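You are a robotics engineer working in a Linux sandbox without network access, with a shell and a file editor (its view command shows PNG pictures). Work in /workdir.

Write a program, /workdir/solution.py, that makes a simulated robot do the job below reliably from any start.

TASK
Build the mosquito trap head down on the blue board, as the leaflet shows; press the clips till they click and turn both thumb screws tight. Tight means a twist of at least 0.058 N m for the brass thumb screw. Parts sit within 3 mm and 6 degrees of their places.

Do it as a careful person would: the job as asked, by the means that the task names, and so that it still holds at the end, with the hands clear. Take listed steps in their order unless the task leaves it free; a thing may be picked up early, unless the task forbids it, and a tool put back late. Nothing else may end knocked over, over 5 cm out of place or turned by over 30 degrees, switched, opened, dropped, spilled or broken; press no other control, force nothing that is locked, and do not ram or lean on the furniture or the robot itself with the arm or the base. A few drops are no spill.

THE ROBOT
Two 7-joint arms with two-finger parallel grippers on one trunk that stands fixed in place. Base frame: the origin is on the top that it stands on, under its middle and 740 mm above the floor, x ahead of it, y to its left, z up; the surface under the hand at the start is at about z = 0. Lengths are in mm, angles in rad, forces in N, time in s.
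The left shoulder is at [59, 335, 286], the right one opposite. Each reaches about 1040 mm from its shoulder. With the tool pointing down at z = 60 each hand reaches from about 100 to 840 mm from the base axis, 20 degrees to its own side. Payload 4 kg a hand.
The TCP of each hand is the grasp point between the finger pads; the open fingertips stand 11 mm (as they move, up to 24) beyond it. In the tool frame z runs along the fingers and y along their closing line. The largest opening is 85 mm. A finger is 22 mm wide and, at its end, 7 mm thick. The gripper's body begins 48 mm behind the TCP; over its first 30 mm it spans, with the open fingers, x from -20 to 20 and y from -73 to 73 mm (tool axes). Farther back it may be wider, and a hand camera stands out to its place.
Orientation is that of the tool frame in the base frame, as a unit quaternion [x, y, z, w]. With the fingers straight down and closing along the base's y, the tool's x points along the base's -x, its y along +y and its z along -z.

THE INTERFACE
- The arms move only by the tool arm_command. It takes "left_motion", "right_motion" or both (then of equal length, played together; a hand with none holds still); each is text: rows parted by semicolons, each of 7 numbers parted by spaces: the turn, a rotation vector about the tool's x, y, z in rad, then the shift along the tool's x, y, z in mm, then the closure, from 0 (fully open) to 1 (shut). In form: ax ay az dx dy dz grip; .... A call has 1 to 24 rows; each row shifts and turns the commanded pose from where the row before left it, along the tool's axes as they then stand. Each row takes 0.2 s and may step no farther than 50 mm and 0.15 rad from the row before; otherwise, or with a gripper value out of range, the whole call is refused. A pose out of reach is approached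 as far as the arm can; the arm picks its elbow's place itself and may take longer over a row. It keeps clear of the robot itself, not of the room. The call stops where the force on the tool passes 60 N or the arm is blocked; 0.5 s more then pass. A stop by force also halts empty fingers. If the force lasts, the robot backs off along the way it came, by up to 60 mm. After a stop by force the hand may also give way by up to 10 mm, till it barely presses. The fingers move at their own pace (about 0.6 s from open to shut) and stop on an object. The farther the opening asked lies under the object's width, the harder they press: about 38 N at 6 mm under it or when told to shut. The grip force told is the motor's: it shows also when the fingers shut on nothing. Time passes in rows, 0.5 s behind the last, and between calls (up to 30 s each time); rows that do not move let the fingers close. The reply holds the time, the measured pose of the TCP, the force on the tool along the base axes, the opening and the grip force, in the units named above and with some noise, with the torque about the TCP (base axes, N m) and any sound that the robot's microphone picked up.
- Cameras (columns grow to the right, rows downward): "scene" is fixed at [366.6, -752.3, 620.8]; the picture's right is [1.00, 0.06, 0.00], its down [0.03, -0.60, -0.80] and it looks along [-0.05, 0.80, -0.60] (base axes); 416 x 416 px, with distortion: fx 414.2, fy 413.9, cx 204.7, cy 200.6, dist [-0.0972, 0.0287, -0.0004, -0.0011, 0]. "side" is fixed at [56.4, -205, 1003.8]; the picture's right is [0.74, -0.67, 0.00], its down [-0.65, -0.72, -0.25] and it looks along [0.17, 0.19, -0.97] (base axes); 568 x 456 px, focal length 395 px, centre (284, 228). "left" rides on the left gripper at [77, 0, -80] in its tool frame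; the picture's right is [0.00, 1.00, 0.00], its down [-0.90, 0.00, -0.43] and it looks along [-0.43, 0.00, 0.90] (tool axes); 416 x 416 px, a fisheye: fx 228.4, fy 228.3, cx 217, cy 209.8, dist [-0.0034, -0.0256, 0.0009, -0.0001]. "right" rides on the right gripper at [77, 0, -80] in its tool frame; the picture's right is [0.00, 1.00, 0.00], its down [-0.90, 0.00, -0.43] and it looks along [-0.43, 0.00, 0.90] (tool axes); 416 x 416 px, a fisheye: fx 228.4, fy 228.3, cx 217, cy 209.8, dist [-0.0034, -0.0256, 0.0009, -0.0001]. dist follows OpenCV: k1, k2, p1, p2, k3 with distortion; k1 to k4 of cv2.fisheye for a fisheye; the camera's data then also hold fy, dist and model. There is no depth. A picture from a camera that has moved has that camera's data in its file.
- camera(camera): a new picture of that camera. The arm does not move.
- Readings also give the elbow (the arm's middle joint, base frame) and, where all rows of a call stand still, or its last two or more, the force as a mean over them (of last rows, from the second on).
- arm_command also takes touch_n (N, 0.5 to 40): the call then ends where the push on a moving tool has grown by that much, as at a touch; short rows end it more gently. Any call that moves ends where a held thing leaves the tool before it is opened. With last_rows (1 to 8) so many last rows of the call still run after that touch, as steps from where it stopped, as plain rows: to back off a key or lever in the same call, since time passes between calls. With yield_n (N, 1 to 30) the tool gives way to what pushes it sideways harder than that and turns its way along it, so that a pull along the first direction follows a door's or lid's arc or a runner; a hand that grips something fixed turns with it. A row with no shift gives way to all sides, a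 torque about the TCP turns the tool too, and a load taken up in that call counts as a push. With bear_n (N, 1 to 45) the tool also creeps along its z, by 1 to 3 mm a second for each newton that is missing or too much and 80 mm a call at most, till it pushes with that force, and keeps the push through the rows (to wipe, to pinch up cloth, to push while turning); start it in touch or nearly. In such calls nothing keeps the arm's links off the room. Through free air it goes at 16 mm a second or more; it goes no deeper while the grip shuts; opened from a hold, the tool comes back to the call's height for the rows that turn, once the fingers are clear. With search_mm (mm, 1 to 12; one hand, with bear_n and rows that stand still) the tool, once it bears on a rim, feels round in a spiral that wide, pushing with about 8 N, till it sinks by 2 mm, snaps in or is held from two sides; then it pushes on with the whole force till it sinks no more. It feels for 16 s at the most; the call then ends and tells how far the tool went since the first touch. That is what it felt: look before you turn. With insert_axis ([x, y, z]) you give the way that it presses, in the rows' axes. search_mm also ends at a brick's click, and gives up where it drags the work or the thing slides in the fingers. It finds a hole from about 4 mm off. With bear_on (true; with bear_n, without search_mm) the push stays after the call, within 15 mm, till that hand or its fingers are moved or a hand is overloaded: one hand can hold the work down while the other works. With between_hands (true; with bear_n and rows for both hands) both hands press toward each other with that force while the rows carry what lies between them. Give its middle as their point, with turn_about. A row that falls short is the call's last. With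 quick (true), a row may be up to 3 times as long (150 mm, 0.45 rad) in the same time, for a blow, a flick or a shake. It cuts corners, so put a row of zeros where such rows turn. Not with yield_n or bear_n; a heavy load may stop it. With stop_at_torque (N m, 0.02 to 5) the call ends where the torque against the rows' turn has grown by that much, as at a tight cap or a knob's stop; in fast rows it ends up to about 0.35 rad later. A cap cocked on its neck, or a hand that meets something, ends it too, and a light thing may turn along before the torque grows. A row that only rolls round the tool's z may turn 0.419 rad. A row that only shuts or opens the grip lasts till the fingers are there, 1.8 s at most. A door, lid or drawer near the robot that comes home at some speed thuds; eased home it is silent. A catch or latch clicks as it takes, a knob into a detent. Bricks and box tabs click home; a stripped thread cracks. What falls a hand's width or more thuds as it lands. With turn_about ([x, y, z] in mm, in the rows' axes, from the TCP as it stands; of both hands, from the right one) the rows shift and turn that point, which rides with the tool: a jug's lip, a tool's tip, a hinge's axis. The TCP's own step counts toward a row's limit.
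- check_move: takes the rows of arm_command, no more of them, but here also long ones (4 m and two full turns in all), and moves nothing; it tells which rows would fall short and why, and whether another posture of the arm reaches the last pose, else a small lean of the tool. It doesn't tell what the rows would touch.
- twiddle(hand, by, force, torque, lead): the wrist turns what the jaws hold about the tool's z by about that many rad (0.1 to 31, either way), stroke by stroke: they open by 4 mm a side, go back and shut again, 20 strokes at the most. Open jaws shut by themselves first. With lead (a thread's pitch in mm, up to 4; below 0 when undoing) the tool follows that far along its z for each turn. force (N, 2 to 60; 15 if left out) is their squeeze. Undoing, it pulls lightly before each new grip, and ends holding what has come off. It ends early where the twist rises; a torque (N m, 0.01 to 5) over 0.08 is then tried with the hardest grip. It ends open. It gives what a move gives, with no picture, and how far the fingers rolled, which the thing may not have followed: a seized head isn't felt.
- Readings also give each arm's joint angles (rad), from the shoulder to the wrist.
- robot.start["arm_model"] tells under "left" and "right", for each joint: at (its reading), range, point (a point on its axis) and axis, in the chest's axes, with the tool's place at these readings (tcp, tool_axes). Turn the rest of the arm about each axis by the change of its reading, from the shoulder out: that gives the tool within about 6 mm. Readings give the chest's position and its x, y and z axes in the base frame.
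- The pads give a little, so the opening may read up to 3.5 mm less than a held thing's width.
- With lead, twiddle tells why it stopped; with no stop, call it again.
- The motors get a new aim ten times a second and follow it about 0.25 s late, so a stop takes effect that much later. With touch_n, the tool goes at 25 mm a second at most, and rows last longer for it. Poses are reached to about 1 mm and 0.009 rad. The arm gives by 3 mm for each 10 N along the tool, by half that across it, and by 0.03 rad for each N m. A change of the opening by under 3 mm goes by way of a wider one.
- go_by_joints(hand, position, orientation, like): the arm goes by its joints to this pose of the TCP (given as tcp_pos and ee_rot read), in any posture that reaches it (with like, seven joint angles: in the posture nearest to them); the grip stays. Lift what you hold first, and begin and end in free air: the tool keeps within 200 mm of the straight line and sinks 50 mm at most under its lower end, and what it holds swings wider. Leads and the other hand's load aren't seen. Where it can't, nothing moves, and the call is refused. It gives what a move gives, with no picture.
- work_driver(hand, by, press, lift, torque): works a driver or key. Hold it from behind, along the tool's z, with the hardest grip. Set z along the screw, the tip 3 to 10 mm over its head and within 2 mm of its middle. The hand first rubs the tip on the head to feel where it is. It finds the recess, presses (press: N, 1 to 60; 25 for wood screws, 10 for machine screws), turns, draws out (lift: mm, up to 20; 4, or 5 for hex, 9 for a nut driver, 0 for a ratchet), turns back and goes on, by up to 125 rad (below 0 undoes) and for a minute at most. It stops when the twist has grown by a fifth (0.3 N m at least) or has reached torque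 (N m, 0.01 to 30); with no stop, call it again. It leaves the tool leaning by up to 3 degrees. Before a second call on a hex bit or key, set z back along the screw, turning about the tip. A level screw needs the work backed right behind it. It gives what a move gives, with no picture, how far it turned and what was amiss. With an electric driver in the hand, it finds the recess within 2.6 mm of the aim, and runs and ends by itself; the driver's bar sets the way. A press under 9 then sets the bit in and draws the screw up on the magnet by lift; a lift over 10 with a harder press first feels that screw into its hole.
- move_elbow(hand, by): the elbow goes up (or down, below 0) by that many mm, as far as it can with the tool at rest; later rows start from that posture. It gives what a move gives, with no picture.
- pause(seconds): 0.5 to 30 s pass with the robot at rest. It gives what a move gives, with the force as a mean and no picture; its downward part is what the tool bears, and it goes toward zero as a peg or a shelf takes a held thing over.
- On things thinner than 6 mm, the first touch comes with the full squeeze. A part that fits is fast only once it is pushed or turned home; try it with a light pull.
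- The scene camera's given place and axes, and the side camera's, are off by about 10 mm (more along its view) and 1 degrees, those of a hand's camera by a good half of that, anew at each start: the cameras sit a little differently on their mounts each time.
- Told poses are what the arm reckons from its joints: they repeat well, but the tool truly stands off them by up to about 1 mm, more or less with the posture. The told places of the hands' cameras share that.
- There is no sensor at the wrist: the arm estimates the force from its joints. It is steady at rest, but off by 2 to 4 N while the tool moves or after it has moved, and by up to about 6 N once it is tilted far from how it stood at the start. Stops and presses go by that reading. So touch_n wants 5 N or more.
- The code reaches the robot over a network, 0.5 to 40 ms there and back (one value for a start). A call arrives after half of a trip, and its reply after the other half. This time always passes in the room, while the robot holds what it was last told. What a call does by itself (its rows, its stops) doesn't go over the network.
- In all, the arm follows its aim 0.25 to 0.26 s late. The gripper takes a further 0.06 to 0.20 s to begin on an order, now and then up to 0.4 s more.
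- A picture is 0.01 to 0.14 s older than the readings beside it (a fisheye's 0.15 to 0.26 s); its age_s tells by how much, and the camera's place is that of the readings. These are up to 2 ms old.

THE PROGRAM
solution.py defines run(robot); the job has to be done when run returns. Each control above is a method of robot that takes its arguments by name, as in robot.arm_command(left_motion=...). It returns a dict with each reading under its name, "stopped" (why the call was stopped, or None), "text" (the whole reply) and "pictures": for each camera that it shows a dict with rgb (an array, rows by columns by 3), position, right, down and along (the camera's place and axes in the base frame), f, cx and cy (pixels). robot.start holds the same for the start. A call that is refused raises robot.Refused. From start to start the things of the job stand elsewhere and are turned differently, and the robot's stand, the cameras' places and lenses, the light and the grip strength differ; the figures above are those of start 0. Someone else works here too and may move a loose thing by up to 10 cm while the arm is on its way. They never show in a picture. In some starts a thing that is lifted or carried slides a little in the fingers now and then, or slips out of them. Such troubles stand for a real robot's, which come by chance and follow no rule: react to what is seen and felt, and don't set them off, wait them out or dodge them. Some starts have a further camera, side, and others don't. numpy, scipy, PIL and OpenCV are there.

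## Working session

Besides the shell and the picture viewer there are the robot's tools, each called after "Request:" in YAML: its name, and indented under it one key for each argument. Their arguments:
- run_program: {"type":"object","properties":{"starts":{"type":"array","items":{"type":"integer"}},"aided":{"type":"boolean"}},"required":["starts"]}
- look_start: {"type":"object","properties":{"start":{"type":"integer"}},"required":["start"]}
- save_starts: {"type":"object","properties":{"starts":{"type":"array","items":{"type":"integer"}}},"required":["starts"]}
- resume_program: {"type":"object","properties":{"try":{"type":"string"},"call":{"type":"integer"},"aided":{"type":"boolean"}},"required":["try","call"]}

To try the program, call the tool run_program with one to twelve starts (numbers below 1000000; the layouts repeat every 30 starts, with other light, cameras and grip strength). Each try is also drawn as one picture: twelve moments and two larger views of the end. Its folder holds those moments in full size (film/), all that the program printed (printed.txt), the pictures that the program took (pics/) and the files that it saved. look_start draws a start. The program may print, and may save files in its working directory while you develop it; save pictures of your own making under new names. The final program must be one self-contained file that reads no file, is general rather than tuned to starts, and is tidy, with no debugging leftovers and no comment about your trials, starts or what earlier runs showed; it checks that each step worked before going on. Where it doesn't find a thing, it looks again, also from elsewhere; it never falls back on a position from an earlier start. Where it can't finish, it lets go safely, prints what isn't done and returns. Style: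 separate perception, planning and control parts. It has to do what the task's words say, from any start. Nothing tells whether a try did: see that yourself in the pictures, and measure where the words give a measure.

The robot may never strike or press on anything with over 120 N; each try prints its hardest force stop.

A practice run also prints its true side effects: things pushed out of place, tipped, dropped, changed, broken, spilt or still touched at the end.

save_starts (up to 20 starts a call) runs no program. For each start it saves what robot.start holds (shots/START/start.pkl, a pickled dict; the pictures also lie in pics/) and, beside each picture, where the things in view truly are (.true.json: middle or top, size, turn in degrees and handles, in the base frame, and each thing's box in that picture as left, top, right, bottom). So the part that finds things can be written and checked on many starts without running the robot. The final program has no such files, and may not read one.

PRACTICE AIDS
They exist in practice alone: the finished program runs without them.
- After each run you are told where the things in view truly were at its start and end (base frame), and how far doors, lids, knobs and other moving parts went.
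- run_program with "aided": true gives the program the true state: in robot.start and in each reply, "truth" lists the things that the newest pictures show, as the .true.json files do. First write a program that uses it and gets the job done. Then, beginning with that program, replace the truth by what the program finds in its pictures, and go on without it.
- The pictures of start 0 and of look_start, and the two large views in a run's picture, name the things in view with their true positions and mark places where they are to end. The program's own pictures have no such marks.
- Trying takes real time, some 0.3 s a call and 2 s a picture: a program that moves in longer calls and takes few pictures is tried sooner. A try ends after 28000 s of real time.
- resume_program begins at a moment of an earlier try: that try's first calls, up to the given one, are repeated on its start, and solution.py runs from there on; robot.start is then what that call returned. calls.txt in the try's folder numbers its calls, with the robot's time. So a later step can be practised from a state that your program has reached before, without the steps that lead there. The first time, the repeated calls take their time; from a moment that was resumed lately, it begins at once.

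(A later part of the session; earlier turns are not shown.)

```bash
cd /workdir && wc -l src/*.py && cat src/a_geometry.py src/b_models.py
```

```text
  245 src/a_geometry.py
  178 src/b_models.py
  456 src/c_perception.py
  182 src/d_planning.py
  133 src/e_control.py
  352 src/f_job.py
 1546 total
"""Builds the mosquito trap head down on the blue board.

The file has four parts: the models of the trap and the gripper, perception (finding and
measuring the models in the hand cameras' pictures), planning (grasps and routes) and control
(the arms and the steps of the job). Lengths are in mm; poses are 4 x 4 matrices.
"""
import re
from copy import copy
from dataclasses import dataclass, replace
from functools import cached_property
from itertools import islice

import cv2
import numpy as np
from scipy.spatial.transform import Rotation


# ======================================================================================
# Geometry
# ======================================================================================

def pose(x=0.0, y=0.0, z=0.0, yaw=0.0, pitch=0.0, roll=0.0):
    """A pose from a place and turns (degrees) about z, then y, then x."""
    matrix = np.eye(4)
    matrix[:3, :3] = Rotation.from_euler("ZYX", [yaw, pitch, roll], degrees=True).as_matrix()
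    matrix[:3, 3] = x, y, z
    return matrix


def nudge(steps):
    """The poses of small steps, each a shift and a rotation vector in degrees."""
    steps = np.asarray(steps, float)
    matrices = np.tile(np.eye(4), (*steps.shape[:-1], 1, 1))
    matrices[..., :3, :3] = Rotation.from_rotvec(np.radians(steps[..., 3:])).as_matrix()
    matrices[..., :3, 3] = steps[..., :3]
    return matrices


def apply(matrix, points):
    return np.asarray(points, float) @ matrix[:3, :3].T + matrix[:3, 3]


def unit(vectors):
    return vectors / (np.linalg.norm(vectors, axis=-1, keepdims=True) + 1e-9)


def yaw_of(matrix):
    return np.degrees(np.arctan2(matrix[..., 1, 0], matrix[..., 0, 0]))


def tilt_of(matrix):
    return np.degrees(np.arccos(np.clip(matrix[2, 2], -1, 1)))


def wrap(angle, period=360):
    return (angle + period / 2) % period - period / 2


inverse = np.linalg.inv


def round_(radius):
    return radius, radius, radius


def outside(section, points):
    """Signed distance of points in the plane from a rounded rectangle."""
    section = np.asarray(section)
    over = np.abs(points) - section[..., :2] + section[..., 2:]
    return (np.linalg.norm(np.maximum(over, 0), axis=-1) + np.minimum(over.max(-1), 0)
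            - section[..., 2])


def contour(section, spacing, turn=30):
    """Points round a rounded rectangle and their outward normals."""
    hx, hy, radius = section
    points, normals = [], []
    count = max(round(90 / turn), round(radius * np.pi / 2 / spacing))
    for k, (depth, width) in enumerate([(hx, hy), (hy, hx)] * 2):
        out = np.array([np.cos(k * np.pi / 2), np.sin(k * np.pi / 2)])
        along = np.array([-out[1], out[0]])
        flat = round(2 * (width - radius) / spacing)
        for share in (np.arange(flat) + 0.5) / max(flat, 1) * 2 - 1:
            points.append(out * depth + along * share * (width - radius))
            normals.append(out)
        for angle in (np.arange(count) + 0.5) / count * np.pi / 2:
            normal = out * np.cos(angle) + along * np.sin(angle)
            points.append(out * (depth - radius) + along * (width - radius) + normal * radius)
            normals.append(normal)
    return np.array(points), np.array(normals)


def lifted(points, z):
    return np.column_stack([points, np.full(len(points), z)])


@dataclass(frozen=True)
class Solid:
    """An upright prism on a rounded rectangle, which may be hollow or narrow upward."""
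    section: tuple                      # half length, half width, corner radius
    heights: tuple
    paint: str = ""
    at: tuple = (0.0, 0.0)
    bore: tuple = None                  # the section of a hole right through it
    top: tuple = None                   # the section at its top, where that differs
    domed: bool = False
    edges: str = "top bottom side"      # those that show in pictures

    def level(self, section, share):
        """The section, or the bore, at a share of the height."""
        change = np.subtract(self.top or self.section, self.section)
        return section + change * np.asarray(share)[..., None] ** (3 if self.domed else 1)

    def ends(self):
        return np.vstack([lifted(contour(self.level(self.section, share), 25, 45)[0] + self.at, z)
                          for share, z in enumerate(self.heights)])

    def rims(self, spacing):
        rims = []
        for share, name in enumerate(("bottom", "top")):
            for section in (self.section, self.bore):
                if section and name in self.edges:
                    points, normals = contour(self.level(section, share), spacing,
                                              30 if section[2] > 1 else 360)
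                    rims.append(np.hstack([lifted(points + self.at, self.heights[share]),
                                           lifted(normals[:, ::-1] * [-1, 1], 0)]))
        return rims

    def sides(self, spacing):
        low, high = self.heights
        count = max(1, round((high - low) / spacing)) if "side" in self.edges else 0
        sides = []
        for share in (np.arange(count) + 0.5) / max(count, 1):
            points, normals = contour(self.level(self.section, share), np.inf, 7)
            above = contour(self.level(self.section, share + 0.01), np.inf, 7)[0]
            slope = ((points - above) * normals).sum(1) / (0.01 * (high - low))
            sides.append(np.hstack([lifted(points + self.at, low + share * (high - low)),
                                    unit(lifted(normals, slope))]))
        return sides

    def spots(self, spacing):
        low, high = self.heights
        spots = []
        for share, scale in ((0, 0.45), (0, 0.8), (0.5, 1), (1, 0.8), (1, 0.45)):
            points = contour(self.level(self.section, share), 3 * spacing, 45)[0] * scale
            if self.bore and scale < 1:
                points = points[outside(self.bore, points) > 2]
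            if scale < 1 or high - low > 5:
                spots.append(lifted(points + self.at, low + share * (high - low)))
        if self.bore:
            spots.append(lifted(contour(self.level(self.bore, 0.6), 3 * spacing, 45)[0] + self.at,
                                low + 0.6 * (high - low)))
        return np.vstack(spots)

    def distance(self, points):
        low, high = self.heights
        flat, z = points[:, :2] - self.at, points[:, 2]
        shares = np.clip((z - low) / (high - low), 0, 1)
        sideways = outside(self.level(self.section, shares), flat)
        if self.bore:
            sideways = np.maximum(sideways, -outside(self.level(self.bore, shares), flat))
        return np.maximum(sideways, np.maximum(low - z, z - high))

    def hides(self, points, eye):
        low, high = self.heights
        middle = np.array([*self.at, (low + high) / 2])
        half = np.array([*self.section[:2], (high - low) / 2]) - 0.1
        rays = eye - points + 1e-9
        ends = (middle - half - points) / rays, (middle + half - points) / rays
        enter, leave = np.maximum(np.minimum(*ends).max(1), 0), np.maximum(*ends).min(1)
        met = enter < leave
        if met.any():
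            along = np.linspace(enter[met], leave[met], 7, axis=1)[..., None]
            path = points[met, None] + along * rays[met, None] - middle
            shares = path[..., 2] / (high - low) + 0.5
            hit = outside(self.level(self.section, shares), path[..., :2]).min(1) < -0.3
            if self.bore:
                hit &= outside(self.level(self.bore, shares), path[..., :2]).max(1) > 0.3
            met[met] = hit
        return met


class Shape:
    """A rigid thing: its solids with their poses, and samples of its rims, sides and faces.

    Rims are points with tangents, sides points with normals, spots points with a paint.
    """

    def __init__(self, *solids, lines=(), spacing=4.0):
        self.solids = [(solid, np.eye(4)) for solid in solids]
        rims, sides, spots, paints = [np.zeros((0, 6))], [np.zeros((0, 6))], [np.zeros((0, 3))], []
        for line in lines:
            for start, end in zip(line, line[1:]):
                shares = np.linspace(0.2, 0.8, 3 + int(np.linalg.norm(end - start) / spacing))
                rims += [[*(start + share * (end - start)), *unit(end - start)] for share in shares]
        for solid in solids:
            rims += solid.rims(spacing)
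            sides += solid.sides(spacing)
            if solid.paint:
                spots.append(solid.spots(spacing))
                paints += [solid.paint] * len(spots[-1])
        self.rims, self.sides, self.spots = map(np.vstack, (rims, sides, spots))
        self.paints = np.array(paints, str)

    @classmethod
    def joined(cls, *things):
        """One shape made of several, each given with its pose."""
        whole = cls()
        for shape, where in things:
            whole.solids += [(solid, where @ own) for solid, own in shape.solids]
            for name in ("rims", "sides"):
                points, vectors = np.hsplit(getattr(shape, name), 2)
                placed = np.hstack([apply(where, points), vectors @ where[:3, :3].T])
                setattr(whole, name, np.vstack([getattr(whole, name), placed]))
            whole.spots = np.vstack([whole.spots, apply(where, shape.spots)])
            whole.paints = np.concatenate([whole.paints, shape.paints])
        return whole

    @cached_property
    def hull(self):
        """Points round the ends of all its solids."""
        return np.vstack([apply(where, solid.ends()) for solid, where in self.solids])

    def hides(self, points, eye):
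        """Which of the points the shape hides from the eye (all in the shape's frame)."""
        hidden = np.zeros(len(points), bool)
        for solid, where in self.solids:
            turn, origin = where[:3, :3], where[:3, 3]
            hidden[~hidden] = solid.hides((points[~hidden] - origin) @ turn, (eye - origin) @ turn)
        return hidden

    def distance(self, points):
        """How far the points lie outside the shape; below zero inside it."""
        return np.min([solid.distance((points - where[:3, 3]) @ where[:3, :3])
                       for solid, where in self.solids], axis=0)

    def edges(self, eye):
        """Points on the rims and on the outline seen from the eye, with their tangents."""
        sight = unit(eye - self.sides[:, :3])
        grazed = np.abs((sight * self.sides[:, 3:]).sum(1)) < 0.061
        tangents = unit(np.cross(self.sides[grazed, 3:], sight[grazed]))
        return (np.vstack([self.rims[:, :3], self.sides[grazed, :3]]),
                np.vstack([self.rims[:, 3:], tangents]))


# ======================================================================================
# The trap's parts and the gripper
# ======================================================================================

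SQUARE = (55, 55, 18)
SQUARE_BORE = (52.5, 52.5, 15.5)
SCREW_HOLES = ((-41, -41), (41, 41))
STUDS = ((-37, -37), (-37, 37), (37, -37), (37, 37))
SOCKETS = ((0, -46), (0, 46))

HEAD = Shape(
    Solid(SQUARE, (0, 4), edges=""),
    Solid(SQUARE, (4, 24), bore=round_(31.6), edges=""),
    Solid(round_(36.8), (23, 24), bore=round_(31.6), edges="top"),
    Solid(SQUARE, (24, 28.7), "white", bore=round_(36.8), edges="top"),
    *[Solid((25, 4, 1), (28.7, 39), at=at, top=(23, 3.5, 1), edges="top") for at in SOCKETS])
CELL_AXIS = pose(y=0.5, z=9, roll=90)
CELL = Shape.joined((Shape(
    Solid(round_(9), (-17, 10.7), edges="bottom side"),
    Solid(round_(9), (10.7, 16.6), "red"), spacing=2.5), CELL_AXIS))
DISC = Shape(
    Solid(round_(36), (0, 1.7), "green", bore=round_(22), edges=""),
    Solid(round_(36), (0, 1.7), edges="top"),
    Solid(round_(19.2), (1.7, 6.7), bore=round_(16.3), edges="top"),
    Solid(round_(10.6), (1.7, 20), edges="top"))
DOME = Shape(
    Solid(round_(22), (0, 11.7), "purple", edges="bottom side"),
    Solid(round_(22), (11.7, 21.4), "purple", top=round_(19.1), domed=True, edges="top side"),
    Solid(round_(19.1), (21.4, 26), "purple", top=round_(6), edges=""), spacing=2.5)
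POST = Shape(
    Solid((30, 7, 3), (0, 36), "white", bore=(27.2, 4.3, 0.5), top=(24, 7, 3)), spacing=3)
HOUSING = Shape(
    Solid(SQUARE, (8, 12.2), "white", edges="bottom"),
    Solid(SQUARE, (12.2, 38), "white", bore=SQUARE_BORE, edges="top side"),
    Solid(round_(24), (12, 12.2), edges="top"),
    *[Solid(round_(6), (12.2, 37), at=at, bore=round_(2.5), edges="top") for at in SCREW_HOLES],
    *[Solid((27, 4, 1), (0, 8), at=at, edges="") for at in SOCKETS])
FAN = Shape(
    Solid((25, 25, 3), (0, 15), "black", bore=round_(23.7)),
    Solid(round_(9), (0, 15), "black", edges="top"), spacing=3)
COVER = Shape(
    Solid((52, 52, 15), (4, 10), edges=""),
    Solid(SQUARE, (10, 12.4), "white", edges="top"),
    Solid(round_(27.3), (12.4, 37.5), top=round_(15), edges="bottom side"),
    Solid(round_(15), (37.5, 55.7), "white", edges="top side"),
    *[Solid(round_(2.5), (12, 12.4), at=at, edges="top") for at in SCREW_HOLES])
SCREW = Shape(
    Solid(round_(1.8), (0, 10.2), edges="bottom side"),
    Solid(round_(5.1), (10.2, 13), edges="bottom side"),
    Solid(round_(3), (13, 21), edges="side"),
    Solid(round_(6.9), (21, 34), "brass"), spacing=2)
CAGE = Shape(Solid(SQUARE, (0, 58), "grey", bore=SQUARE_BORE))
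PLATE = Shape(
    Solid((52, 52, 15), (0, 5), edges=""),
    Solid(SQUARE, (5, 8), "white", edges="top"),
    Solid(round_(17.8), (8, 18.4), "white"),
    *[Solid(round_(2.3), (8, 12.8), at=at, edges="top side") for at in STUDS])
FOOT = Shape(
    Solid(round_(7.9), (0, 11.5), "black"),
    Solid(round_(7.9), (11.5, 13), "black", top=round_(6), edges=""), spacing=2)

WALL_PINCHES = ((0, -53.75, 0), (0, 53.75, 0), (-53.75, 0, 90), (53.75, 0, 90))
ROUND_PINCHES = tuple((0, 0, yaw) for yaw in range(0, 180, 15))


@dataclass(frozen=True)
class Toppled:
    """How a part lies, and is gripped, when it has fallen over."""
    yaw: float                  # the tool's turn on it
    width: float                # between the pads
    depth: float                # from its axis to the side on which it lies
    low: float                  # the least height on it that the pads may reach


@dataclass(frozen=True, eq=False)
class Part:
    """A kind of part. Its frame is upright as in the trap, with the origin under its middle."""
    name: str
    shape: Shape
    size: tuple                 # half length, half width and height
    period: int                 # the least turn about z after which it is the same; 0 if round
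    width: float = 0.0          # between the pads
    tip: float = 0.0            # height of the fingertips on it
    pinches: tuple = ROUND_PINCHES      # where the pads meet, and the tool's turn there
    count: int = 1
    raised: float = 0.0         # height over the board at which its holder keeps it
    entry: float = 16.0         # height over its seat from which it goes straight down
    gap: float = 2.5            # height over its seat at which it is let go
    spare: float = 14.0         # how far the fingers open to let it go
    button: tuple = None        # where it is pressed to click its clip
    force: float = 12.0         # the most that it is pressed with
    toppled: Toppled = None

    @property
    def rests(self):
        """Its poses on a level surface: upright and, if it can fall over, on its side."""
        if not self.toppled:
            return [np.eye(4)]
        return [np.eye(4), (pose(z=self.toppled.depth, pitch=-90)
                            @ pose(z=-self.tip - 5, yaw=-self.toppled.yaw))]

    def alike(self, where):
        """All poses in which it looks as it does in this one."""
        return [where @ pose(yaw=yaw) for yaw in range(0, 360, self.period or 15)]


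PARTS = {part.name: part for part in (
    Part("head", HEAD, (55, 55, 39), 180),
    Part("cell", CELL, (9, 17, 18), 360, 18, 6, ((0, 0, 90),), entry=25, gap=5, spare=8,
         button=(0, 0, 18), force=15),
    Part("disc", DISC, (36, 36, 20), 0, 22, 9, button=(0, 0, 20.2)),
    Part("dome", DOME, (22, 22, 26), 0, 44, 10, entry=28, button=(0, 0, 26)),
    Part("post", POST, (30, 7, 36), 180, 14, 23, ((0, 0, 0),), count=2, button=(0, 0, 36),
         force=10, toppled=Toppled(90, 55, 7, 11)),
    Part("housing", HOUSING, (55, 55, 38), 180, 2.5, 24, WALL_PINCHES, entry=20,
         button=(0, 0, 12.2)),
    Part("fan", FAN, (25, 25, 15), 90, 50, 5, ((0, 0, 0), (0, 0, 90)), entry=35, spare=8),
    Part("cover", COVER, (55, 55, 56), 180, 30, 42, raised=2, gap=3),
    Part("screw", SCREW, (7, 7, 34), 0, 14, 23, count=2, raised=2, entry=19, gap=4,
         toppled=Toppled(0, 14, 6.9, 12)),
    Part("cage", CAGE, (55, 55, 58), 90, 2.5, 44, WALL_PINCHES, button=(0, -53.75, 58), force=11),
    Part("plate", PLATE, (55, 55, 19), 90, 36, 10.5, button=(0, 0, 19), force=14),
    Part("foot", FOOT, (8, 8, 13), 0, 16, 3.5, count=4, gap=3, button=(0, 0, 13), force=7,
         toppled=Toppled(0, 16, 7.9, -1.5)))}

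# The leaflet's order, with each part's seat in the frame of the head.
SEATS = [(PARTS[name], pose(*at, z)) for name, z, places in (
    ("cell", 4.0, [(0, 0)]), ("disc", 24.1, [(0, 0)]), ("dome", 26.7, [(0, 0)]), ("post", 28.8, SOCKETS),
    ("housing", 57.0, [(0, 0)]), ("fan", 69.2, [(0, 0)]), ("cover", 85.2, [(0, 0)]),
    ("screw", 88.0, SCREW_HOLES), ("cage", 97.8, [(0, 0)]), ("plate", 151.6, [(0, 0)]),
    ("foot", 159.6, STUDS)) for at in places]
PLUS_MARKS = np.array([(-13, -25.5, 4), (0, -25.5, 4), (13, -25.5, 4)])     # red, in the head's well
THREAD_PITCH, THREAD_TURNS = 0.8, 6

BOARD_TOP = 12.0
HOLDER_TOP = BOARD_TOP + 9      # of the wooden strips that hold some of the parts
PAD = 11.0                      # half the width of a finger
CAMERA_IN_TOOL = pose(77, 0, -80, pitch=-25.41) @ pose(yaw=90)


def fingertip(opening):
    """How far the fingertips stand beyond the TCP."""
    return np.sqrt(57.15 ** 2 - (opening / 2 - 4.9) ** 2) - 32.7


def gripper_body(opening):
    """The gripper's bulk in the tool frame."""
    tip, gap = fingertip(opening), opening / 2
    solids = [Solid((13, 30, 0), (-100, -49), edges="")]
    for side in (-1, 1):
        solids += [Solid((half_x, (outer - inner) / 2, 0), heights, at=(0, side * (inner + outer) / 2), edges="")
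                   for half_x, inner, outer, heights in (
                       (11.5, gap - 0.5, gap + 7.5, (tip - 38, tip - 1)),
                       (8, gap + 6, gap + 16, (tip - 38, tip - 10)),
                       (20, 0.75 * gap + 4, 75, (-70, tip - 42)))]
    return Shape(*solids)


def gripper_probes(opening):
    """Points all over the gripper and its camera, to test its clearance."""
    tip, gap = fingertip(opening), opening / 2
    blocks = (((-11, -5, 0, 5, 11), (gap, gap + 7), tip - np.arange(0, 38, 6)),
              ((-7, 0, 7), (gap + 14,), tip - np.arange(13, 38, 8)),
              ((-20, -7, 7, 20), np.arange(0, 74, 12), (-48, -70)),
              ((50, 75, 100), (0, 22), (-68, -95)),
              ((-45, 0, 45), (0, 45), (-100, -160, -220)))
    return np.array([(x, side * y, z) for xs, ys, zs in blocks
                     for x in xs for y in ys for z in zs for side in (-1, 1)], float)


def gripper_outline(opening):
    """The outline of the finger pads and of the palm, as the hand's camera sees it."""
    pad = np.array([(11, 6.5, -11.2), (11, 6.5, -3.2), (11, -0.9, -3.2), (-11, 0.2, 1.6),
                    (-11, -0.1, -37), (-11, 2.4, -37)]) + (0, opening / 2, fingertip(opening))
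    palm = np.array([(12.7, 0, -51.8), (12.7, 7.5, -49.7), (12.7, 14.5, -49.7)])[:3 if opening > 55 else 2]
    return Shape(lines=[line * (1, side, 1) for line in (pad, palm) for side in (-1, 1)])
```

```bash
cd /workdir && cat src/c_perception.py
```

```text
# ======================================================================================
# Perception
# ======================================================================================

EDGE_SLOPE = 7.0        # grey levels per pixel at which an edge counts half
TILE = 48.0             # side of the squares in which the board is searched
SEEN = 0.34             # the quality from which a fit is believed where the thing is expected
FOUND = 0.44            # and the quality from which it is believed anywhere
SWARM = np.random.default_rng(0).standard_normal((900, 6))

# Ranges of log green, log red/green and log blue/green, each less that of the blue board.
PAINTS = {
    "board": ((-0.8, 0.3), (-0.08, 0.08), (-0.06, 0.06)),
    "white": ((0.05, 1.3), (0.29, 0.44), (-0.34, -0.20)),
    "grey": ((-0.4, 0.55), (0.16, 0.32), (-0.25, -0.11)),
    "black": ((-3.0, -0.4), (0.1, 0.5), (-0.4, -0.05)),
    "green": ((-0.8, 0.45), (-0.8, 0.2), (-0.9, -0.42)),
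    "purple": ((-0.5, 0.5), (0.2, 0.7), (0.0, 0.35)),
    "red": ((-1.6, 0.1), (0.8, 2.5), (-0.5, 0.1)),
    "brass": ((-0.8, 1.0), (0.35, 0.85), (-2.0, -0.82)),
    "wood": ((0.1, 0.8), (0.5, 0.65), (-0.7, -0.52)),
}


def sample(image, pixels):
    """Values of an image at pixels (an array of one or more rows of column, row pairs)."""
    flat = pixels.reshape(-1, pixels.shape[-2], 2).astype(np.float32)
    values = cv2.remap(image, flat, None, cv2.INTER_LINEAR)
    return values.reshape(*pixels.shape[:-1], *image.shape[2:])


def across(gradients, normals):
    """The square of a picture's slope along the normals, less that along the edge."""
    nx, ny = np.moveaxis(normals, -1, 0)
    return gradients[..., 0] * (nx * nx - ny * ny) + gradients[..., 1] * 2 * nx * ny


def thinned(count, most):
    return np.unique(np.linspace(0, count - 1, min(count, most)).astype(int))


class View:
    """A hand camera's picture, with the places of the camera and of what hides things in it."""

    def __init__(self, picture, tcp, opening, mount):
        self.picture, self.opening = picture, opening
        self.tool = pose(*tcp)
        axes = np.column_stack([picture["right"], picture["down"], picture["along"]])
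        self.tool[:3, :3] = Rotation.from_matrix(axes).as_matrix() @ CAMERA_IN_TOOL[:3, :3].T
        self.camera = self.tool @ mount
        self.obstacles = [(gripper_body(opening), self.tool)]
        rgb = picture["rgb"].astype(np.float32)
        fine = cv2.GaussianBlur(cv2.resize(rgb, None, fx=2, fy=2, interpolation=cv2.INTER_CUBIC), (0, 0), 1.0)
        dx, dy = (cv2.Sobel(fine, cv2.CV_32F, k, 1 - k) / 4 for k in (1, 0))
        self.gradients = np.dstack([(dx * dx - dy * dy).mean(2), (2 * dx * dy).mean(2)])
        red, green, blue = np.moveaxis(np.log(cv2.GaussianBlur(rgb, (0, 0), 0.7) + 4), -1, 0)
        colours = np.dstack([green, red - green, blue - green])
        bluish = (red < green - 0.2) & (blue > green + 0.1) & (blue > 3.8)
        self.colours = colours - (np.median(colours[bluish], axis=0) if bluish.sum() > 300
                                  else np.float32([4.6, -0.4, 0.29]))
        self._maps = {}

    def among(self, things):
        """The same view, with more things that hide what lies behind them."""
        view = copy(self)
        view.obstacles = self.obstacles + [(thing.part.shape, thing.pose) for thing in things]
        return view

    def paint(self, name):
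        """How well each pixel matches a paint, from 0 to 1."""
        if name not in self._maps:
            low, high = np.float32(PAINTS[name]).T
            beyond = (self.colours - np.clip(self.colours, low, high)) / np.float32([0.15, 0.05, 0.05])
            self._maps[name] = np.exp(-(beyond ** 2).sum(2))
        return self._maps[name]

    def ridges(self, blur):
        """The picture's edges, with their directions, spread over some pixels."""
        if blur not in self._maps:
            even = self.gradients / (np.linalg.norm(self.gradients, axis=2, keepdims=True)
                                     + 2 * EDGE_SLOPE ** 2)
            even = cv2.resize(even, None, fx=0.5, fy=0.5, interpolation=cv2.INTER_AREA)
            self._maps[blur] = cv2.GaussianBlur(even, (0, 0), blur) * (0.6 + 0.6 * blur)
        return self._maps[blur]

    def project(self, points):
        lens = self.picture
        x, y, z = np.moveaxis(apply(inverse(self.camera), points).astype(np.float32), -1, 0)
        radius = np.hypot(x, y) + 1e-6
        angle = np.minimum(np.arctan2(radius, z), 1.4)
        scale = angle * np.polyval(np.float32([*lens["dist"][::-1], 1]), angle ** 2) / radius
        return np.stack([lens["cx"] + lens["f"] * x * scale, lens["cy"] + lens["fy"] * y * scale], -1)

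    def sees(self, points, *things):
        """Which points are in the picture and hidden neither by obstacles nor by the things."""
        pixels = self.project(points)
        seen = ((pixels > 4) & (pixels < np.array(self.colours.shape[1::-1]) - 5)).all(1)
        for shape, where in (*things, *self.obstacles):
            back = inverse(where)
            seen[seen] = ~shape.hides(apply(back, points[seen]), apply(back, self.camera[:3, 3]))
        return seen

    def edges(self, shape, where):
        """The visible edge points of a shape, their pixels and their normals in the picture."""
        points, tangents = shape.edges(apply(inverse(where), self.camera[:3, 3]))
        points, tangents = apply(where, points), tangents @ where[:3, :3].T
        seen = np.flatnonzero(self.sees(points, (shape, where)))
        cells = np.floor(self.project(points[seen]) / 2) @ [1, 1000]
        seen = seen[np.sort(np.unique(cells, return_index=True)[1])]
        pixels = self.project(points[seen])
        along = unit(self.project(points[seen] + 0.3 * tangents[seen]) - pixels)
        return points[seen], pixels, along[:, ::-1] * [1, -1]

    def spots(self, shape, where):
        """The visible painted points of a shape, by paint."""
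        points = apply(where, shape.spots)
        seen = self.sees(points, (shape, where))
        return {name: points[seen & (shape.paints == name)] for name in np.unique(shape.paints[seen])}

    def painted(self, shape, where):
        """The share of a shape's visible faces that show its paint."""
        matches = [sample(self.paint(name), self.project(points))
                   for name, points in self.spots(shape, where).items()]
        return np.concatenate(matches).mean() if matches else 0.0

    def scorer(self, shape, where):
        """A function that rates many moves of a shape at once, by the edges and paints they meet."""
        points, _, normals = self.edges(shape, where)
        keep = thinned(len(points), 120)
        spots = {name: each[thinned(len(each), 25)] for name, each in self.spots(shape, where).items()}

        def score(moves, blur):
            def moved(each):
                return self.project(each @ moves[:, :3, :3].transpose(0, 2, 1) + moves[:, None, :3, 3])
            total = np.zeros(len(moves))
            if len(keep):
                met = across(sample(self.ridges(blur), moved(points[keep])), normals[keep])
                total += np.clip(met, 0, 1).mean(1)
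            for name, each in spots.items():
                total += 0.4 / len(spots) * sample(self.paint(name), moved(each)).mean(1)
            return total
        return score

    def crossings(self, pixels, normals, reach=5):
        """The edges met along each normal: their offsets in pixels and their strengths (0 to 1)."""
        offsets = np.arange(-reach, reach + 0.1, 0.5)
        along = pixels[:, None] + offsets[:, None] * normals[:, None]
        slope = np.sqrt(np.maximum(across(sample(self.gradients, 2 * along + 0.5), normals[:, None]), 0))
        before, here, after = slope[:, :-2], slope[:, 1:-1], slope[:, 2:]
        peak = (here > before) & (here >= after)
        shift = np.where(peak, 0.25 * (before - after) / np.minimum(before - 2 * here + after, -1e-6), 0)
        return offsets[1:-1] + shift, peak * here ** 2 / (here ** 2 + EDGE_SLOPE ** 2)


def align(sightings, spread):
    """The small step that lays models on the pictures.

    Each sighting is a view, a shape, the shape's pose and the frame in which the step is made.
    The spread is the step's expected size along and about that frame's axes. Returns the step,
    the share of the models' edges that the pictures confirm, and the number of edge points.
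    """
    spread = np.asarray(spread, float)
    guess, weights = np.zeros(6), np.zeros(0)
    for stage in range(3):
        rates, crossings = [], []
        for view, shape, where, frame in sightings:
            moved = frame @ nudge(guess * spread)
            points, pixels, normals = view.edges(shape, moved @ inverse(frame) @ where)
            if len(points):
                probes = frame @ nudge((guess + 0.1 * np.eye(6)) * spread) @ inverse(moved)
                rates.append(np.column_stack([((view.project(apply(probe, points)) - pixels) * normals).sum(1)
                                              for probe in probes]) / 0.1)
                crossings.append(view.crossings(pixels, normals))
        if sum(map(len, rates)) < 8:
            return guess * spread, 0.0, 0
        rates = np.vstack(rates)
        if stage == 0:
            guess = _swarm(sightings, spread, np.percentile(np.linalg.norm(rates, axis=1), 80))
        else:
            guess, weights = _polish(rates, *map(np.vstack, zip(*crossings)), guess)
    return guess * spread, weights.mean(), len(weights)


def _swarm(sightings, spread, scatter):
    """Tries many steps, in ever narrower swarms round the best ones so far."""
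    scorers = [(view.scorer(shape, where), frame) for view, shape, where, frame in sightings]
    leaders, width = np.zeros((1, 6)), 1.3
    while True:
        trials = np.vstack([leaders, np.resize(leaders, SWARM.shape) + width * SWARM])
        blur = min((1, 1.5, 2.5, 4), key=lambda each: abs(each - 0.25 * width * scatter))
        steps = nudge(trials * spread)
        scores = np.mean([score(frame @ steps @ inverse(frame), blur) for score, frame in scorers], axis=0)
        leaders = trials[np.argsort(0.005 * (trials ** 2).sum(1) - scores)[:12]]
        if width * scatter < 2:
            return leaders[0]
        width *= 0.5


def _polish(rates, offsets, strengths, start):
    """Least squares on the edges nearest to the model's, with ever less tolerance."""
    rows, change = np.arange(len(rates)), np.zeros(6)
    for tolerance in (1.5, 1.2, 1.0, 0.8, 0.8, 0.8):
        weights = strengths * np.exp(-0.5 * ((offsets - (rates @ change)[:, None]) / tolerance) ** 2)
        nearest = weights.argmax(1)
        weights = weights[rows, nearest]
        trust = rates.T * weights / max(0.5, len(rates) / 200)
        change = np.linalg.solve(trust @ rates + np.eye(6), trust @ offsets[rows, nearest] - start)
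    return start + change, weights


def calibrate(views):
    """The camera's place on the tool, from the gripper's outline at several openings."""
    sightings = []
    for view in views:
        bare = copy(view)
        bare.obstacles = []
        sightings.append((bare, gripper_outline(view.opening), view.tool, view.camera))
    step, support, _ = align(sightings, (4, 4, 7, 0.35, 0.35, 0.35))
    return inverse(views[0].tool) @ views[0].camera @ inverse(nudge(step)), support


@dataclass
class Fit:
    """A pose found for a shape, with the shares of its edges and paint that the picture confirms."""
    pose: np.ndarray
    support: float
    paint: float
    points: int

    @property
    def quality(self):
        return self.support * min(1.0, 0.25 + self.paint) * min(1.0, self.points / 15)


def fit(view, shape, where, spread, frame=None):
    """Refines a shape's pose; the spread is along the frame's axes, or the base's at the pose."""
    frame = pose(*where[:3, 3]) if frame is None else frame
    step, support, points = align([(view, shape, where, frame)], spread)
    where = frame @ nudge(step) @ inverse(frame) @ where
    return Fit(where, support, view.painted(shape, where), points)


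def track(view, shape, where, spread, frame=None):
    """Like fit, but allows for a larger shift and tilt where that matches much better."""
    near = fit(view, shape, where, spread, frame)
    if near.quality > 0.5:
        return near
    far = fit(view, shape, where, (5, 5, 4, 7, 7, 7), frame)
    far = fit(view, shape, far.pose, (1.5, 1.5, 1.5, 3, 3, 3))
    return far if far.quality > max(near.quality + 0.12, SEEN) else near


def guesses(view, part, places, rest):
    """Rough poses in which a part may lie, best first. The places are the middles of tiles."""
    upright = tilt_of(rest) < 1
    radius = max(np.hypot(*part.size[:2]), 0 if upright else part.size[2] / 2)
    period, pace = part.period if upright else 360, min(4.0, radius / 4)
    count = max(1, round(np.radians(period) * radius / 2 / pace))
    offsets = np.arange(-TILE / 2 + pace / 2, TILE / 2, pace)
    moves = nudge([(x, y, 0, 0, 0, 0) for x in offsets for y in offsets])
    rated = [np.zeros((1, 5))]
    for place in places:
        if _shows_paint(view, part, pose(*place) @ rest, moves):
            for yaw in np.arange(count) * period / count:
                scores = view.scorer(part.shape, pose(*place, yaw) @ rest)(moves, 1.5)
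                rated.append(np.column_stack([scores, lifted(moves[:, :3, 3] + place, yaw)]))
    rated = np.vstack(rated)
    while rated[:, 0].max(initial=0) > 0.1:
        best = rated[rated[:, 0].argmax()]
        yield pose(*best[1:]) @ rest
        rated = rated[(np.linalg.norm(rated[:, 1:4] - best[1:4], axis=1) > 3 * pace)
                      | (np.abs(wrap(rated[:, 4] - best[4], period or 360)) > 25)]


def _shows_paint(view, part, where, moves):
    """Whether enough of the part's paint shows anywhere in a tile."""
    for name, points in view.spots(part.shape, where).items():
        pixels = view.project(points[thinned(len(points), 30)] + moves[:, None, :3, 3])
        if sample(view.paint(name), pixels).mean(1).max() > 0.45:
            return True
    return False


def lattice(low, high, z, step=TILE):
    """The middles of the squares that cover a rectangle."""
    xs, ys = (np.arange(a + step / 2, b + step / 2, step) for a, b in zip(low, high))
    return np.array([(x, y, z) for x in xs for y in ys])


def painted_points(views, name, points):
    """Those of the points that show a paint in any of the views."""
    return points[np.any([view.sees(points) & (sample(view.paint(name), view.project(points)) > 0.5)
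                          for view in views], axis=0)]


def find_board(views):
    """The corners (least and greatest x, y) of the blue board."""
    blue = painted_points(views, "board", lattice((50, -700), (900, 700), BOARD_TOP, 8))
    return np.percentile(blue[:, :2], [0.5, 99.5], axis=0) if len(blue) > 300 else None


def plus_end(view, head):
    """The head's pose, turned so that the red marks in its well lie as in the model."""
    def redness(where):
        return sample(view.colours, view.project(apply(where, PLUS_MARKS)))[:, 1].mean()
    return max((head, head @ pose(yaw=180)), key=redness)


def hole_end(view, foot):
    """A foot's pose, turned over if its end that faces the camera says so. Its hole is darker."""
    height = PARTS["foot"].size[2]
    facing = unit(apply(inverse(foot), view.camera[:3, 3]))[2]
    circle = contour(round_(1), np.inf, 45)[0]
    ring, core = (sample(view.colours, view.project(apply(foot, lifted(
        circle * radius, height * (facing > 0)))))[:, 0] for radius in (5, 0.8))
    if abs(facing) > 0.35 and (np.median(ring) - core.mean() > 0.3) == (facing > 0):
        return foot @ pose(z=height, roll=180)
    return foot


@dataclass(eq=False)
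class Thing:
    """A part, or the trap so far, and where it is."""
    part: Part
    pose: np.ndarray

    @property
    def middle(self):
        return apply(self.pose, (0, 0, self.part.size[2] / 2))

    @property
    def upright(self):
        return tilt_of(self.pose) < 35

    def hull(self):
        return apply(self.pose, self.part.shape.hull)

    def gap_to(self, where):
        """How far it would have to move, at its rim, to take another pose."""
        points = self.part.shape.hull
        return min(np.linalg.norm(apply(each, points) - self.hull(), axis=1).max()
                   for each in self.part.alike(where))

    def settle(self, view, where):
        """Takes a measured pose, without the slight tilt that is only noise."""
        self.pose = hole_end(view, where) if self.part.name == "foot" else where
        for rest in self.part.rests:
            base = self.pose @ inverse(rest)
            if tilt_of(base) < 2.5:
                self.pose = pose(*base[:3, 3], yaw_of(base)) @ rest


class Scene:
    """What is known to lie where."""

    def __init__(self, board):
        self.board = board
        self.loose = []                     # the things that are not fitted yet
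        self.trap = None                    # the head with all that is fitted to it
        self.fitted = []                    # those things, in the head's frame
        self.holders = np.zeros((0, 3))     # points on low obstacles

    def others(self, thing=None):
        return [other for other in (*self.loose, self.trap) if other and other is not thing]

    def of_kind(self, part):
        return [thing for thing in self.loose if thing.part is part]

    def take_stock(self, views):
        """Lists the upright parts on the board. The best matches claim their places first."""
        matches = []
        for view in views:
            self.note_holders(view)
            for part in PARTS.values():
                rough = guesses(view, part, self._tiles(view, part)[0], np.eye(4))
                matches += [(fit(view, part.shape, where, (2, 2, 1.2, 0.5, 0.5, 4)), part, view)
                            for where in islice(rough, 4 + 3 * part.count)]
        for found, part, view in sorted(matches, key=lambda each: -each[0].quality):
            thing = Thing(part, found.pose)
            if (found.quality > FOUND and len(self.of_kind(part)) < part.count
                    and self._is_free(thing, found.pose)):
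                thing.settle(view, found.pose)
                self.loose.append(thing)

    def note_holders(self, view):
        points = lattice(self.board[0] + 15, self.board[1] - 15, HOLDER_TOP, 4)
        near = np.linalg.norm(points - view.camera[:3, 3], axis=1) < 350
        wood = painted_points([view], "wood", points[near])
        self.holders = np.unique(np.vstack([self.holders, wood]), axis=0)

    def check(self, view, thing, spread):
        """Whether a thing is seen about where it is thought to be; if so its pose is refined."""
        found = track(view.among(self.others(thing)), thing.part.shape, thing.pose, spread)
        if found.quality > SEEN:
            thing.settle(view, found.pose)
        return found.quality > SEEN

    def pick_out(self, view, thing):
        """Whether a thing is found anywhere in a view, lying in any way; if so it takes the pose."""
        part, crowded = thing.part, view.among(self.others(thing))

        def possible(where):
            return self._is_free(thing, where) and crowded.sees(Thing(part, where).hull()).any()

        matches = [track(crowded, part.shape, thing.pose, (3, 3, 2, 2, 2, 4))]
        for places in self._tiles(view, part):
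            for rest in part.rests:
                rough = filter(possible, islice(guesses(view, part, places, rest), 60))
                matches += [track(crowded, part.shape, where, (2, 2, 1.2, 0.5, 0.5, 5))
                            for where in islice(rough, 3)]
            best = max(matches, key=lambda each: each.quality)
            if best.quality > FOUND:
                thing.settle(view, best.pose)
                return True
        return False

    def _tiles(self, view, part):
        """Where to search in a view: on the board, on the trap and on the table round the board."""
        low, high = self.board
        table = lattice(low - 2 * TILE, high + (0, 2 * TILE), 0)
        groups = [lattice(low - 10, high + 10, BOARD_TOP + part.raised),
                  table[((table[:, :2] < low) | (table[:, :2] > high)).any(1)]]
        if self.trap and part is not self.trap.part:
            plumb = np.array([(40, 0, z) for z in range(200, 0, -1)])
            deck = plumb[(self.trap.part.shape.distance(plumb) < 0.5).argmax(), 2]
            groups.insert(1, apply(self.trap.pose, lattice((-TILE, -TILE), (TILE, TILE), deck)))
        return [tiles[np.abs(tiles[:, :2] - view.tool[:2, 3]).max(1) < 260] for tiles in groups]

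    def _is_free(self, thing, where):
        """Whether nothing else is known to be where a thing seems to be."""
        seeming = Thing(thing.part, where)
        if seeming.hull()[:, 2].min() > HOLDER_TOP + 8:
            return all(np.linalg.norm(apply(self.trap.pose, other.middle) - seeming.middle) > 14
                       for other in self.fitted if other.part is thing.part)
        return all(np.linalg.norm((seeming.middle - other.middle)[:2])
                   > max(13, min(thing.part.size[:2]) + min(other.part.size[:2]) - 8)
                   for other in self.others(thing))

    def place_trap(self, view, spread, least=SEEN, points=0):
        """Whether the trap is seen about where it was; if so its pose is refined."""
        found = fit(view, self.trap.part.shape, self.trap.pose, spread)
        seen = found.quality > least and found.points > points
        if seen:
            self.trap.pose = pose(*found.pose[:2, 3], BOARD_TOP, yaw_of(found.pose))
            if not self.fitted and not points:
                self.trap.pose = plus_end(view, self.trap.pose)
        return seen

    def join(self, thing, seat):
        """Makes a thing a part of the trap."""
        self.loose.remove(thing)
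        self.fitted.append(Thing(thing.part, seat))
        shape = Shape.joined((self.trap.part.shape, np.eye(4)), (thing.part.shape, seat))
        self.trap.part = replace(self.trap.part, shape=shape)
```

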